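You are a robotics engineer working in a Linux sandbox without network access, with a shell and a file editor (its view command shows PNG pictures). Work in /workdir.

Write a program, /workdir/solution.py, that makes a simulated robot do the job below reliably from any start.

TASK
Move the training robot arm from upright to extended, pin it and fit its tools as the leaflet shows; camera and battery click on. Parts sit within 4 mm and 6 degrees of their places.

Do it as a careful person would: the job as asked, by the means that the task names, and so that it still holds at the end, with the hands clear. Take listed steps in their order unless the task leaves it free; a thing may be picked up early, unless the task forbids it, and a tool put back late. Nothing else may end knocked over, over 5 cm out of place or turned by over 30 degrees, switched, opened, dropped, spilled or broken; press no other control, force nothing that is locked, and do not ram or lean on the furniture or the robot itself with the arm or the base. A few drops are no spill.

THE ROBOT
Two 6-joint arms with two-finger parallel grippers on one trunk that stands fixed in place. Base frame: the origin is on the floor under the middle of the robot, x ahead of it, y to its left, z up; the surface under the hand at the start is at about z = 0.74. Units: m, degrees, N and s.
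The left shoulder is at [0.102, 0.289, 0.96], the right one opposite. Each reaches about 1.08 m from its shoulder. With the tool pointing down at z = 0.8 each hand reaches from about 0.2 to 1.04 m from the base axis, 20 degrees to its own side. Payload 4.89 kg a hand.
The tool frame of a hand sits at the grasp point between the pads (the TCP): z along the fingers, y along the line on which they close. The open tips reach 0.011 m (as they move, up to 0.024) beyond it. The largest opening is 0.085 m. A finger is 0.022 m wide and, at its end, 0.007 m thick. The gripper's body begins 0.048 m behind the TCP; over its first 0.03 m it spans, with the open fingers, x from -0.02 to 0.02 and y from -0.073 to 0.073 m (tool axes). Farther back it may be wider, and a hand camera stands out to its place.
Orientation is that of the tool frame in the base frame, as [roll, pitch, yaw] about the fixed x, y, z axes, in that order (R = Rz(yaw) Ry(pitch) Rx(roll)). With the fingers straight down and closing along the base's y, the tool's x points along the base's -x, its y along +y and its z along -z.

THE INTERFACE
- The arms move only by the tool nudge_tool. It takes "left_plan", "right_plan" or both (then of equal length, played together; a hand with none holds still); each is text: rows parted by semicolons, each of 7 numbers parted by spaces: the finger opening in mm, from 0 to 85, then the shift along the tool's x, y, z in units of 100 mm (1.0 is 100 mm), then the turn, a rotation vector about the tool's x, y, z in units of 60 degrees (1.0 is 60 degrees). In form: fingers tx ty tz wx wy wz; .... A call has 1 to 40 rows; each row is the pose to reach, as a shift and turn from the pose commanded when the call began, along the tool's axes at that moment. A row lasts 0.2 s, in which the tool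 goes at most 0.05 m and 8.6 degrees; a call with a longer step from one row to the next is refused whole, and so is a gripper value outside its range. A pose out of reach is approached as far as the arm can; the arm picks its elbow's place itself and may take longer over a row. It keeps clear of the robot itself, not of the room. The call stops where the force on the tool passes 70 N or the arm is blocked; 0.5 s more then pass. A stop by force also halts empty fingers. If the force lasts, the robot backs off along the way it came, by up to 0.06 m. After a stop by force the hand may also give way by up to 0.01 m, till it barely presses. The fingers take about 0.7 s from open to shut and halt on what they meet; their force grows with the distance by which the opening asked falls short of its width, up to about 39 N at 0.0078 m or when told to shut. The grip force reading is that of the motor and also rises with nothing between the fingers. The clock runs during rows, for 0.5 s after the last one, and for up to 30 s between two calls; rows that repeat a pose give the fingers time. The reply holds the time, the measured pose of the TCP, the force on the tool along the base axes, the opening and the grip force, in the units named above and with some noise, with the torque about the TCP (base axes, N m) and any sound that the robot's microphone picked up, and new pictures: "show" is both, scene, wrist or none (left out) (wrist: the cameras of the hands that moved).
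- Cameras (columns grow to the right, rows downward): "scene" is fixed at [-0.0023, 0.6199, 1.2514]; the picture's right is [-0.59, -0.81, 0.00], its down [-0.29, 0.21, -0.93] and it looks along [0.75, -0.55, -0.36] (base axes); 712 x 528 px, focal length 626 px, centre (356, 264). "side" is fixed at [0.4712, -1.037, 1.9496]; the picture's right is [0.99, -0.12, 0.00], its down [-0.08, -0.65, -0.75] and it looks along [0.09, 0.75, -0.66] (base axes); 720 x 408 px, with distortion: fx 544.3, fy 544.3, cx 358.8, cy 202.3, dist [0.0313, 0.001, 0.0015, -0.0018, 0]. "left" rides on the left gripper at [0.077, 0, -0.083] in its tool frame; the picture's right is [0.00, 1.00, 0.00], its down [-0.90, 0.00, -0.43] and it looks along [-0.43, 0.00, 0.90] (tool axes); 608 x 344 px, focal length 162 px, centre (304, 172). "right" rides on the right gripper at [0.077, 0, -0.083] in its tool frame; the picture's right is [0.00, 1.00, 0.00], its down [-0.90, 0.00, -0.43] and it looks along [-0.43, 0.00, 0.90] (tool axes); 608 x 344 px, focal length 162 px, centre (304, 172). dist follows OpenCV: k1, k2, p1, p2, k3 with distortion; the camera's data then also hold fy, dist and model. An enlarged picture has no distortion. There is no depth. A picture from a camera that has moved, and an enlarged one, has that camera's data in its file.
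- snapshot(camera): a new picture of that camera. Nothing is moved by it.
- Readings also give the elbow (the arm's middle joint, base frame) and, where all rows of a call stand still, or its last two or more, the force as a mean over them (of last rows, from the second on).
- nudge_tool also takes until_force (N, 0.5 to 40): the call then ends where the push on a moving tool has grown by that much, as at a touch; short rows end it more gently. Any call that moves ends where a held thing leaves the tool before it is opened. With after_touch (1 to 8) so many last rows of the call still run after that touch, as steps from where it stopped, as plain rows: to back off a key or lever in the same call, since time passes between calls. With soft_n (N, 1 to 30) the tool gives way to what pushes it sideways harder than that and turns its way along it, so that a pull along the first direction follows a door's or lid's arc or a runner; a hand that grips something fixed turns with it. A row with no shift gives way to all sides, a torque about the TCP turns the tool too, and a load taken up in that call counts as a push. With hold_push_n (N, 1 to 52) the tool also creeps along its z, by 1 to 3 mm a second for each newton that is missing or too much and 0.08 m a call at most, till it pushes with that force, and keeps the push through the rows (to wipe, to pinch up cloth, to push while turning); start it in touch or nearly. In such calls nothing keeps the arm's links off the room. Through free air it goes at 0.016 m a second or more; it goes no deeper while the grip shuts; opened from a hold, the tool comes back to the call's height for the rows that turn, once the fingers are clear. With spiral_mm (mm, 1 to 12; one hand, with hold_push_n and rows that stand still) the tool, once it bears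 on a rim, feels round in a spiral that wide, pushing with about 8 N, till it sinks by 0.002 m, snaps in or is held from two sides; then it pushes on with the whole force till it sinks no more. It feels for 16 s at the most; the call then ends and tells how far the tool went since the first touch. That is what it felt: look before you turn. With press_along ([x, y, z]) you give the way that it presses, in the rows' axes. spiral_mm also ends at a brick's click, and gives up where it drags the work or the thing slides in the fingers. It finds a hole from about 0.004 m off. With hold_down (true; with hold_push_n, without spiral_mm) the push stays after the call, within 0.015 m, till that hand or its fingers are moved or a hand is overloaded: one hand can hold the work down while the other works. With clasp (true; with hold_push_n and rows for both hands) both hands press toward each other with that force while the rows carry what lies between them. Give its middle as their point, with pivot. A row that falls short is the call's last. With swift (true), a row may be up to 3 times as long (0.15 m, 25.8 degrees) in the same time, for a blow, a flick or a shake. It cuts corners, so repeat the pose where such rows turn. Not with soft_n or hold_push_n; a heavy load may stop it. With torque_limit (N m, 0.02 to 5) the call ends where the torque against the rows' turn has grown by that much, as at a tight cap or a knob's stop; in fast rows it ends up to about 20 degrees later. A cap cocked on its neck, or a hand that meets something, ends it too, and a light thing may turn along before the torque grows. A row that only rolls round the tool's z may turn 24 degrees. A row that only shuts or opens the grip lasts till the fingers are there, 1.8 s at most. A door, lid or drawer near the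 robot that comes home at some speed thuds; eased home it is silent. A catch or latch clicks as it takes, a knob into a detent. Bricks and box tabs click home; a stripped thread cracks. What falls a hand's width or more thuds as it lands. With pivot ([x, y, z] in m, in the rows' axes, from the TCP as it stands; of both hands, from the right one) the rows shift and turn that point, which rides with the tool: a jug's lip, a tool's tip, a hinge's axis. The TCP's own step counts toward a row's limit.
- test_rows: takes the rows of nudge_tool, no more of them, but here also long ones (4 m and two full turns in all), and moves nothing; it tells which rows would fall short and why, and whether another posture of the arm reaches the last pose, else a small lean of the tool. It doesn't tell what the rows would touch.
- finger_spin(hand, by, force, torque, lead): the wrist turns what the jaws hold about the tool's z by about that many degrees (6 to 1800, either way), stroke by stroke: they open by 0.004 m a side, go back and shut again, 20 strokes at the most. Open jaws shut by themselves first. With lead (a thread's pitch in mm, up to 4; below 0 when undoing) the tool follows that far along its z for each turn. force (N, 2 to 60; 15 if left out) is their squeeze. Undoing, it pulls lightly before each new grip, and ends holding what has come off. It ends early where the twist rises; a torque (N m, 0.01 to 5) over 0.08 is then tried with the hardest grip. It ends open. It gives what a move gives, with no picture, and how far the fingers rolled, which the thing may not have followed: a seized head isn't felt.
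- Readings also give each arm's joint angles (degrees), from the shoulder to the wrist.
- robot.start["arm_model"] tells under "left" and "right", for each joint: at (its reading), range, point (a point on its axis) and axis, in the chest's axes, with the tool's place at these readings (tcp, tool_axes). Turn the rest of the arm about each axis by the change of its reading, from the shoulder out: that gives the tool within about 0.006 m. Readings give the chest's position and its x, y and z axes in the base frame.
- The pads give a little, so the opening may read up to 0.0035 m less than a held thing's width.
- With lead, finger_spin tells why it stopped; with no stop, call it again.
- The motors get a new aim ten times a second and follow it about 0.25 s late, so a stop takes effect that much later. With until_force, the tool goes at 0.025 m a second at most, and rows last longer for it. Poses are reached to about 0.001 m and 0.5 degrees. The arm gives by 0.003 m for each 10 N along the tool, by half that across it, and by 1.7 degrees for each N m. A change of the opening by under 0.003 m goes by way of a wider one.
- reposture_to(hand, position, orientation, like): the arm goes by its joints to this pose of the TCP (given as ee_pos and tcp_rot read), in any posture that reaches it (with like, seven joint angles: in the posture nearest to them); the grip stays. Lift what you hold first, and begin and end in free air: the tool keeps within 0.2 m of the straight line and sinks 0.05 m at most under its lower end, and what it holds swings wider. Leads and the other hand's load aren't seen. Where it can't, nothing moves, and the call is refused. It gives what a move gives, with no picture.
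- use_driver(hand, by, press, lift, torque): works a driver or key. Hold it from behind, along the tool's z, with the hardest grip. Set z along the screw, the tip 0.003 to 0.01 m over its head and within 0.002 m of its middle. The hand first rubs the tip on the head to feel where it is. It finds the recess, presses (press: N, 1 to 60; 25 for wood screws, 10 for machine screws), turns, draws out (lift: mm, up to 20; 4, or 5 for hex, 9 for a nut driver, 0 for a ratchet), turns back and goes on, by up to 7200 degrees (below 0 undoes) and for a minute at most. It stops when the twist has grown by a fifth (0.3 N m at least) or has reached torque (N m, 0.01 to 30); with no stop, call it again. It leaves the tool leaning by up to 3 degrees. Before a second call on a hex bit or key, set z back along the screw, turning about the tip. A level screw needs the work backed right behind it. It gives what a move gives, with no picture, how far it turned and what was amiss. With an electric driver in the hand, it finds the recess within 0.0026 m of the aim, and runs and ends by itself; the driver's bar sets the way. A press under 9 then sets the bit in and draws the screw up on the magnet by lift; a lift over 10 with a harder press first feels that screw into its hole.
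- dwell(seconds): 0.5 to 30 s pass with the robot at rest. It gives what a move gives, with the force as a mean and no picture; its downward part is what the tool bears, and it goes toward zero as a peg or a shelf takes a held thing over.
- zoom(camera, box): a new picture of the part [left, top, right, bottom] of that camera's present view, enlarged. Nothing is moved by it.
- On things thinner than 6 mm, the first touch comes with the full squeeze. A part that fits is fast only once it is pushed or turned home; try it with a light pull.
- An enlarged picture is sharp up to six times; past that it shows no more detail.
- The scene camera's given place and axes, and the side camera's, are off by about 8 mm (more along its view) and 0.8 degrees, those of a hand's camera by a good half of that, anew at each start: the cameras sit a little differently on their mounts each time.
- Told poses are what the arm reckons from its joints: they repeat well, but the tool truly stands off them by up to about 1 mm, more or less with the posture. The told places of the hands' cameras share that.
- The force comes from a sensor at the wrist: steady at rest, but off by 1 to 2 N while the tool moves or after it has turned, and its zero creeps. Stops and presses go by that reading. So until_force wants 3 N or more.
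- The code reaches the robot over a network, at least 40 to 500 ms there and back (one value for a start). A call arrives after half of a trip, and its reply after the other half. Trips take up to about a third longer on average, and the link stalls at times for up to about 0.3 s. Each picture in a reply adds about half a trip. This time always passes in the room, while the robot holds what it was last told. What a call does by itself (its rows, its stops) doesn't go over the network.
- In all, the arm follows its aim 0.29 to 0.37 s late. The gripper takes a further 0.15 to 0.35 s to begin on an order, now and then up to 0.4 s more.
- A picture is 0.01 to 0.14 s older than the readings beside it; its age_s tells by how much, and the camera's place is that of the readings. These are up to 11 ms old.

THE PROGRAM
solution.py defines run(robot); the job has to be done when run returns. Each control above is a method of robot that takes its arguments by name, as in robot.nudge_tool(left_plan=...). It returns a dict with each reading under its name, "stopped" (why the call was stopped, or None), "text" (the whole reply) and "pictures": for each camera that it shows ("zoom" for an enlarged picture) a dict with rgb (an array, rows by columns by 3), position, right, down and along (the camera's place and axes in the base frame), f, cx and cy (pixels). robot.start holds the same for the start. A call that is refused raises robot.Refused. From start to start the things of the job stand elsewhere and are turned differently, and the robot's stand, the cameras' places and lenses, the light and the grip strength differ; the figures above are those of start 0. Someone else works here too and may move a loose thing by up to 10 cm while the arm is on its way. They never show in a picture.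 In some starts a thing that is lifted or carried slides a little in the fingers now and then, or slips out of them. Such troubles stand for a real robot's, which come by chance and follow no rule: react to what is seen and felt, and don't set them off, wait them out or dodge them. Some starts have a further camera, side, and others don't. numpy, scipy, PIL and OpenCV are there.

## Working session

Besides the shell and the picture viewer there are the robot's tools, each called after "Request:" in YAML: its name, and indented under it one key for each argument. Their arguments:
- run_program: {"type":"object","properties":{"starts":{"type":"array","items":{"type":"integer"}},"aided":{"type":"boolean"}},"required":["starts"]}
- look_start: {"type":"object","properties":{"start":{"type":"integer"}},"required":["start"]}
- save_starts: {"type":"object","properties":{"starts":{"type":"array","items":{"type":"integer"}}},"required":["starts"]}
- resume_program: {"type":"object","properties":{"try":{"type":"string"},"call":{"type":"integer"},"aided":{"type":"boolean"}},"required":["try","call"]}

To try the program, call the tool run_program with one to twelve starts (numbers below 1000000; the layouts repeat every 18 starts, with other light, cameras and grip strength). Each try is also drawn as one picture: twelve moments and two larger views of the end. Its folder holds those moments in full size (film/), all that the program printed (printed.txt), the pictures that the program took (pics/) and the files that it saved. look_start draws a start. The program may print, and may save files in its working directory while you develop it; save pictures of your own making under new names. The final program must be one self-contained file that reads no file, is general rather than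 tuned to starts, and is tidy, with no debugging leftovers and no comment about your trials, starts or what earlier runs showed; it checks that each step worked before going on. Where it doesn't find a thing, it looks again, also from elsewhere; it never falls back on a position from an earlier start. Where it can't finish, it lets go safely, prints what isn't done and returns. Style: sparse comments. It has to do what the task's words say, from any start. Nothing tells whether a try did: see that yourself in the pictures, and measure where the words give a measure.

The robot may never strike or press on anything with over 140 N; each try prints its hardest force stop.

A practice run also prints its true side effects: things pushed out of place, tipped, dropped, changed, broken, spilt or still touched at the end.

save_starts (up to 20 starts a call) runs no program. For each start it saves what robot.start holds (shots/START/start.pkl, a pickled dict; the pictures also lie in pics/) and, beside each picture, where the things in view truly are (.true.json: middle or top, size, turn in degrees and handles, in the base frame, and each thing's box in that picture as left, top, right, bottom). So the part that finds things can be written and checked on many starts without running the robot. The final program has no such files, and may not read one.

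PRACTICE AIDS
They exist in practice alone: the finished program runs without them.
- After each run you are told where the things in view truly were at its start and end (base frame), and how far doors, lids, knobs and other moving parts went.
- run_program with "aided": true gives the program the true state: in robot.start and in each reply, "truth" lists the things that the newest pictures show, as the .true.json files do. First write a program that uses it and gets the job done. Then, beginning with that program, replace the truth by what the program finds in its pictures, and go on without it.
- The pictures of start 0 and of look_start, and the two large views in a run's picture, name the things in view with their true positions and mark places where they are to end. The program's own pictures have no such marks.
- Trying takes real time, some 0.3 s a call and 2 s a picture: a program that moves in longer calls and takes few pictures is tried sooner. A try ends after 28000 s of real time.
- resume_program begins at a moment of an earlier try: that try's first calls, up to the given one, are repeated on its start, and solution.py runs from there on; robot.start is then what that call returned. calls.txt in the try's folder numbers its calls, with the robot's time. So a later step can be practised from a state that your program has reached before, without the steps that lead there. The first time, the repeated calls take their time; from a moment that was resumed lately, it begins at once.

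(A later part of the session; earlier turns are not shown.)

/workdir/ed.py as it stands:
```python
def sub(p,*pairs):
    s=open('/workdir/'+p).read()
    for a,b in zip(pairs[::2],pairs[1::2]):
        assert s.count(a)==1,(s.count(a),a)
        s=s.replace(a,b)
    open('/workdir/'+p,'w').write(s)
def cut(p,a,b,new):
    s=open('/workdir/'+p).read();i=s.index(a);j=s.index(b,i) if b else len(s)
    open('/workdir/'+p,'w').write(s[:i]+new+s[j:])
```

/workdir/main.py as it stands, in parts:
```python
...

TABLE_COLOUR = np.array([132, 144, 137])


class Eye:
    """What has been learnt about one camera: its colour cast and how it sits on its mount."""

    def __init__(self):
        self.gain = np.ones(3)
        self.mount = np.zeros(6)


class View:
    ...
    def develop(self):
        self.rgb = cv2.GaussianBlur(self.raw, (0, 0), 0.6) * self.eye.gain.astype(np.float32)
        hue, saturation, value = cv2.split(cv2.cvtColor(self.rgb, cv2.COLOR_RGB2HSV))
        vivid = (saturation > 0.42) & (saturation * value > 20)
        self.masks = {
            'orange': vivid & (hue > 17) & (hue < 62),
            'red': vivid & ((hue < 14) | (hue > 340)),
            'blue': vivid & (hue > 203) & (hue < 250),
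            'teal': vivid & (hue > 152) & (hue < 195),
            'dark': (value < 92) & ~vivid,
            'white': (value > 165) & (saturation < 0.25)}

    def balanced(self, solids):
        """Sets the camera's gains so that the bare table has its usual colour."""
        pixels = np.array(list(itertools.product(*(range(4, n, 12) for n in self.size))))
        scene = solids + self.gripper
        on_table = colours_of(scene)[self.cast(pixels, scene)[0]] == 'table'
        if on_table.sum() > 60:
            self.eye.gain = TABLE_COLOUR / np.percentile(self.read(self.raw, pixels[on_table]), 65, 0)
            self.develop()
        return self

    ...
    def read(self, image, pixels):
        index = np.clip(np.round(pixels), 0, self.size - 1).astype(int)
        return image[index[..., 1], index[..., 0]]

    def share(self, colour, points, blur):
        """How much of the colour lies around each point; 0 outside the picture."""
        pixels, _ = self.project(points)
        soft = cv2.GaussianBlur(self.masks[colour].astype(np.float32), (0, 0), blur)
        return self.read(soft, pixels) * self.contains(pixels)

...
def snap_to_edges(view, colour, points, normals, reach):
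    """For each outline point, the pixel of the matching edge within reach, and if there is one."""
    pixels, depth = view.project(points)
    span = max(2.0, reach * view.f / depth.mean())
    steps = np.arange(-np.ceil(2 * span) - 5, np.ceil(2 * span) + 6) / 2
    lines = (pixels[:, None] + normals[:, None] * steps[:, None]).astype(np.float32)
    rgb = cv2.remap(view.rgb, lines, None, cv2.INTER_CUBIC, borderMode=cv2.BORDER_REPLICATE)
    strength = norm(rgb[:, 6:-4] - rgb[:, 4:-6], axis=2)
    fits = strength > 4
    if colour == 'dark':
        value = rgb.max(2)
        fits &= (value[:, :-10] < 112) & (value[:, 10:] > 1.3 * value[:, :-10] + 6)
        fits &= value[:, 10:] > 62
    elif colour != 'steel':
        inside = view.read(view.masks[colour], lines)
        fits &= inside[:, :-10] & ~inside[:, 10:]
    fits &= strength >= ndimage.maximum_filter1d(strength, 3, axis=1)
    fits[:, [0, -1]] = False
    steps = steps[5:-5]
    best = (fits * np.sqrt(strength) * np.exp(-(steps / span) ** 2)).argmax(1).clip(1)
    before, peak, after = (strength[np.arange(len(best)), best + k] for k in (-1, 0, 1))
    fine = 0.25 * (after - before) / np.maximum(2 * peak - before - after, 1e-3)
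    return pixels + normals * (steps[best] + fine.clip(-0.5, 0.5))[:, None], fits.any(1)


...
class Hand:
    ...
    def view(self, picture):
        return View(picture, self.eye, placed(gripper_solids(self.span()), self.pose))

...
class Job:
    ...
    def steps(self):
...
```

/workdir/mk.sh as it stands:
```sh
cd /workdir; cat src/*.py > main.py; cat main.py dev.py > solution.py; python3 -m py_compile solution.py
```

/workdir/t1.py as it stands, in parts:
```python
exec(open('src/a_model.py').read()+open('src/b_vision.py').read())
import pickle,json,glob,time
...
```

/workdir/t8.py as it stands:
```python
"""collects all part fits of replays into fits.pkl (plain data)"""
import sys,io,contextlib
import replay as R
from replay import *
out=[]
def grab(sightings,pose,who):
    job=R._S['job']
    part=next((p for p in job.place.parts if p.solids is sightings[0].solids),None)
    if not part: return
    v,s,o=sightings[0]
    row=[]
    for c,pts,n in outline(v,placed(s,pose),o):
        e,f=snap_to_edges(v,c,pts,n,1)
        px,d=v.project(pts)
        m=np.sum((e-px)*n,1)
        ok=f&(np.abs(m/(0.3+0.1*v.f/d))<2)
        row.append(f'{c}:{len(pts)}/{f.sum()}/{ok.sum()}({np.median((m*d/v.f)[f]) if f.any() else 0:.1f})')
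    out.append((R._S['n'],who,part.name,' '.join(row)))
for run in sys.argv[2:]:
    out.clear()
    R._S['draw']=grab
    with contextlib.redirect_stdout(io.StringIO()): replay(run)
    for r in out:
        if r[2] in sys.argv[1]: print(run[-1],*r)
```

View /workdir/pics/m.png

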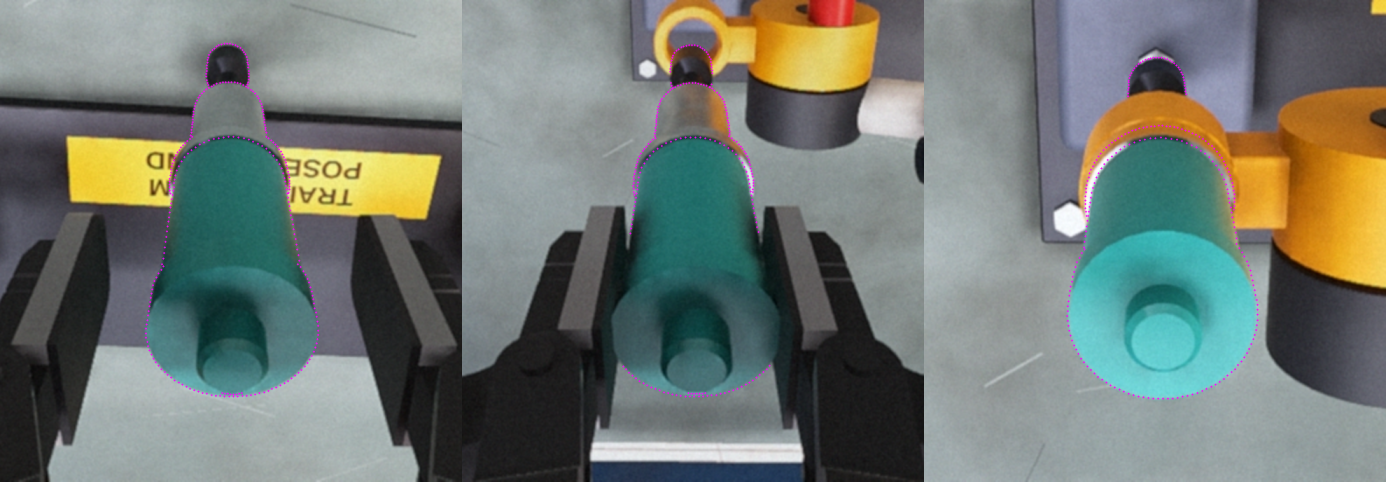

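```bash
cd /workdir && cp main.py main_012.py && python3 - <<'EOF'
from ed import *
sub('src/b_vision.py',
"""TABLE_COLOUR = np.array([132, 144, 137])
""","""TABLE_COLOUR = np.array([132, 144, 137])
HUES = {'orange': (17, 62), 'red': (-20, 14), 'blue': (203, 250), 'teal': (152, 195)}


def tint(rgb, colour):
    \"\"\"The saturation of the pixels that have the colour's hue; less where they are very dark.\"\"\"
    hue, saturation, value = cv2.split(cv2.cvtColor(np.maximum(rgb, 0), cv2.COLOR_RGB2HSV))
    low, high = HUES[colour]
    return saturation * np.minimum(value / 48, 1) * ((hue - low) % 360 < high - low)
""")
cut('src/b_vision.py',"        hue, saturation, value = cv2.split(cv2.cvtColor(self.rgb","    def balanced",
"""        value, least = self.rgb.max(2), self.rgb.min(2)
        self.masks = {colour: tint(self.rgb, colour) > 0.42 for colour in HUES}
        self.masks['dark'] = (value < 92) & (value - least < np.maximum(0.42 * value, 20))
        self.masks['white'] = (value > 165) & (least > 0.75 * value)

""")
sub('src/b_vision.py',
"""    rgb = cv2.remap(view.rgb, lines, None, cv2.INTER_CUBIC, borderMode=cv2.BORDER_REPLICATE)
""","""    rgb = view.sample(lines)
""",
"""    lines = (pixels[:, None] + normals[:, None] * steps[:, None]).astype(np.float32)
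""","""    lines = pixels[:, None] + normals[:, None] * steps[:, None]
""",
"""        inside = view.read(view.masks[colour], lines)
        fits &= inside[:, :-10] & ~inside[:, 10:]
""","""        # A glossy rim mirrors its surroundings, so the colour is also read a bit farther in.
        deeper = view.sample(lines - normals[:, None] * 0.7 * view.f / depth.mean())
        inside = np.maximum(tint(rgb, colour), tint(deeper, colour))[:, :-10]
        fits &= (inside > 0.22) & (tint(rgb, colour)[:, 10:] < 0.6 * inside)
""",
"""    def share(self""","""    def sample(self, pixels):
        return cv2.remap(self.rgb, pixels.astype(np.float32), None, cv2.INTER_CUBIC,
                         borderMode=cv2.BORDER_REPLICATE)

    def share(self""")
EOF
python3 replay.py 012_start3 | grep ' fit ' | cut -c1-170 > /tmp/a.txt; sh mk.sh;  python3 replay.py 012_start3 | grep ' fit ' | cut -c1-170 > /tmp/b.txt; paste <(awk '{print $1,$3,$4}' /tmp/a.txt) <(sed 's/.*\(q=....\).*\(err.*\|mount.*\)/\1 \2/' /tmp/b.txt|cut -c1-70) <(sed 's/.*\(err[^y]*\|mount.*\).*/\1/' /tmp/a.txt|cut -c1-40)|uniq -w 12; python3 t8.py nutrunner 012_start2 | tail -4
```

```text
[5] measure_station q=0.76	q=0.76 mount [-1.48, -1.9, 2.58, 0.09, -0.15, -0.12]	mount [-1.46, -2.74, 1.9, -0.08, -0.16, 
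[6] survey q=0.95	   [6] fit survey q=0.96 d=[ 0.  0. -0.][-0.  0. -0.] 	   [6] fit survey q=0.95 d=[ 0.  0. -0.]
[15] read_joint q=0.97	   [15] fit read_joint q=0.98 d=[ 0.1 -0.2 -0.1][ 1.4 -0.   0. ] 	   [15] fit read_joint q=0.97 d=[ 0.1 -0
[24] read_joint q=0.93	   [24] fit read_joint q=0.99 d=[-0.1  0.   0.2][-0.9  0.   0. ] 	   [24] fit read_joint q=0.93 d=[-0.3  0
[33] read_joint q=0.99	   [33] fit read_joint q=0.99 d=[-0.8  0.1 -0. ][0.8 0.  0. ] 	   [33] fit read_joint q=0.99 d=[-1.1  0
[41] measure_station q=0.83	q=0.86 mount [-1.67, -1.13, 1.61, 0.15, -0.15, 0.02]	mount [-1.61, -1.23, 1.65, 0.12, -0.17, 
[47] inspect q=0.86	q=0.91 err [ 0.8 -0.   1.1] yaw -177.2/-90.0 tilt 91.9/92	err [ 0.8 -0.   1.1] 
[52] aim q=0.80	q=0.82 err [ 0.4 -0.   1.1] yaw -179.4/-90.0 tilt 91.9/92	err [ 0.4 -0.   1.1] 
[55] aim q=0.80	q=0.82 err [ 0.2 -0.1  1.1] yaw -179.7/-90.0 tilt 91.9/92	err [ 0.2 -0.1  1.1] 
[61] measure_grasp q=0.99	q=0.99 err [0.1 0.1 1.4] yaw -169.1/-90.0 tilt 90.6/90	err [0.1 0.1 1.4] 
[70] insert q=0.97	q=0.97 err [-0.   0.1  2. ] yaw -157.8/-90.0 tilt 90.2/91	err [-0.   0.1  1.9] 
[72] inspect q=0.86	q=0.88 err [ 0.8 -0.   1.1] yaw -177.1/-90.0 tilt 91.9/92	err [ 0.8 -0.   1.1] 
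[77] aim q=0.81	q=0.81 err [ 0.1 -0.   1.1] yaw -174.9/-90.0 tilt 91.9/92	err [ 0.1 -0.   1.1] 
[82] aim q=0.78	q=0.80 err [ 0.4 -0.2  1.1] yaw -174.6/-90.0 tilt 91.9/92	err [ 0.4 -0.2  1.1] 
[86] measure_grasp q=1.00	q=0.99 err [ 0.1 -0.5  1.5] yaw 174.9/-90.0 tilt 90.5/90	err [ 0.1 -0.5  1.5] 
[95] insert q=1.00	q=0.97 err [-0.   0.4  1.3] yaw -155.1/-90.0 tilt 90.2/91	err [-0.   0.4  1.3] 
[97] inspect q=0.83	q=0.85 err [1.  0.1 1.1] yaw -176.0/-90.0 tilt 91.9/92	err [1.  0.1 1.1] 
[102] aim q=0.79	q=0.82 err [0.8 0.2 1.2] yaw -173.6/-90.0 tilt 91.9/92	err [0.8 0.2 1.1] 
[107] aim q=0.75	q=0.80 err [0.5 0.  1.2] yaw -173.0/-90.0 tilt 91.9/92	err [0.5 0.  1.1] 
[113] measure_grasp q=1.00	q=0.99 err [-0.3 -0.6  1.3] yaw -163.9/-90.0 tilt 90.6/90	err [-0.3 -0.6  1.3] 
[122] insert q=0.95	q=0.91 err [-0.3 -0.   1.9] yaw -168.2/-90.0 tilt 90.2/91	err [-0.3 -0.   1.9] 
== t=263.8 fit	== [122] t=263.8 fit the camera	== [122] t=263.8 fit the camera
[124] inspect q=0.85	q=0.85 err [-0.  -0.7  1.4] yaw -106.7/-106.0 tilt 0.0/0	err [-0.  -0.7  1.4] 
[130] aim q=0.70	q=0.69 err [-0.4 -0.6  1.4] yaw -106.5/-106.0 tilt 0.0/0	err [-0.4 -0.6  1.3] 
[135] aim q=0.75	q=0.74 err [-0.4 -0.6  1.3] yaw -106.4/-106.0 tilt 0.1/0	err [-0.4 -0.6  1.3] 
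[139] measure_grasp q=0.99	q=1.00 err [-0.1 -0.3  0.9] yaw -90.2/-90.0 tilt 0.8/1	err [-0.1 -0.3  0.9] 
[150] insert q=0.83	q=0.91 err [ 0.  -0.6  0.7] yaw -89.8/-90.0 tilt 0.2/0	err [ 0.  -0.6  0.7] 
== t=309.9 fit	== [150] t=309.9 fit the nutrunner	== [150] t=309.9 fit the nutrunner
[152] inspect q=0.85	q=0.90 err [ 0.2 -0.1  1.4] yaw 0.9/-65.0 tilt 0.1/0	err [ 0.2 -0.1  1.4] 
[156] aim q=0.75	q=0.90 err [-0.2 -0.1  1.4] yaw -0.6/-65.0 tilt 0.2/0	err [-0.2 -0.1  1.4] 
[161] aim q=0.60	q=0.86 err [-0.2 -0.3  1.4] yaw 0.3/-65.0 tilt 0.2/0	err [-0.2 -0.3  1.4] 
[165] measure_grasp q=0.62	q=0.87 err [-0.  -0.7  1. ] yaw 0.2/-68.0 tilt 1.0/0	err [-0.  -0.7  1.2] 
[174] insert q=0.67	q=0.75 err [ 0.3 -0.1  2.5] yaw -0.1/-68.0 tilt 0.4/0	err [ 0.3 -0.1  2.5] 
== t=356.0 fit	== [174] t=356.0 fit the battery	== [174] t=356.0 fit the battery
[176] inspect q=0.95	q=0.96 err [ 0.4 -0.5  1.9] yaw -0.9/103.0 tilt 0.0/0	err [ 0.3 -0.5  1.9] 
[182] aim q=0.86	q=0.91 err [ 0.1 -0.3  1.9] yaw -2.4/103.0 tilt 0.0/0	err [ 0.1 -0.2  1.9] 
[187] aim q=0.85	q=0.88 err [-0.  -0.1  1.9] yaw -1.2/103.0 tilt 0.0/0	err [-0.  -0.1  1.9] 
[191] measure_grasp q=0.91	q=0.93 err [ 0.4 -0.1  0.3] yaw -0.1/105.0 tilt 0.2/0	err [ 0.4 -0.1  0.3] 
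[202] insert q=0.85	q=0.92 err [-0.1 -1.  -0.1] yaw -0.0/105.0 tilt 0.2/0	err [-0.2 -1.  -0. ] 
2 157 inspect nutrunner teal:55/55/55(-0.1) teal:88/88/87(-0.1) steel:43/43/34(-0.1) steel:37/27/27(0.0) dark:29/28/28(-0.2)
2 161 aim nutrunner teal:61/61/61(-0.0) teal:87/87/86(-0.0) steel:43/43/39(-0.0) steel:47/37/37(0.0) dark:42/42/41(-0.2)
2 166 aim nutrunner teal:67/67/59(-0.0) teal:78/78/73(-0.1) teal:18/18/16(-0.0) steel:44/44/38(-0.1) steel:53/48/48(-0.1) dark:38/38/38(-0.3)
2 170 measure_grasp nutrunner teal:55/55/40(0.2) teal:29/29/23(-0.0) teal:19/19/14(0.0) steel:43/43/34(-0.1) steel:53/46/44(-0.0) dark:30/13/8(-0.1)
```

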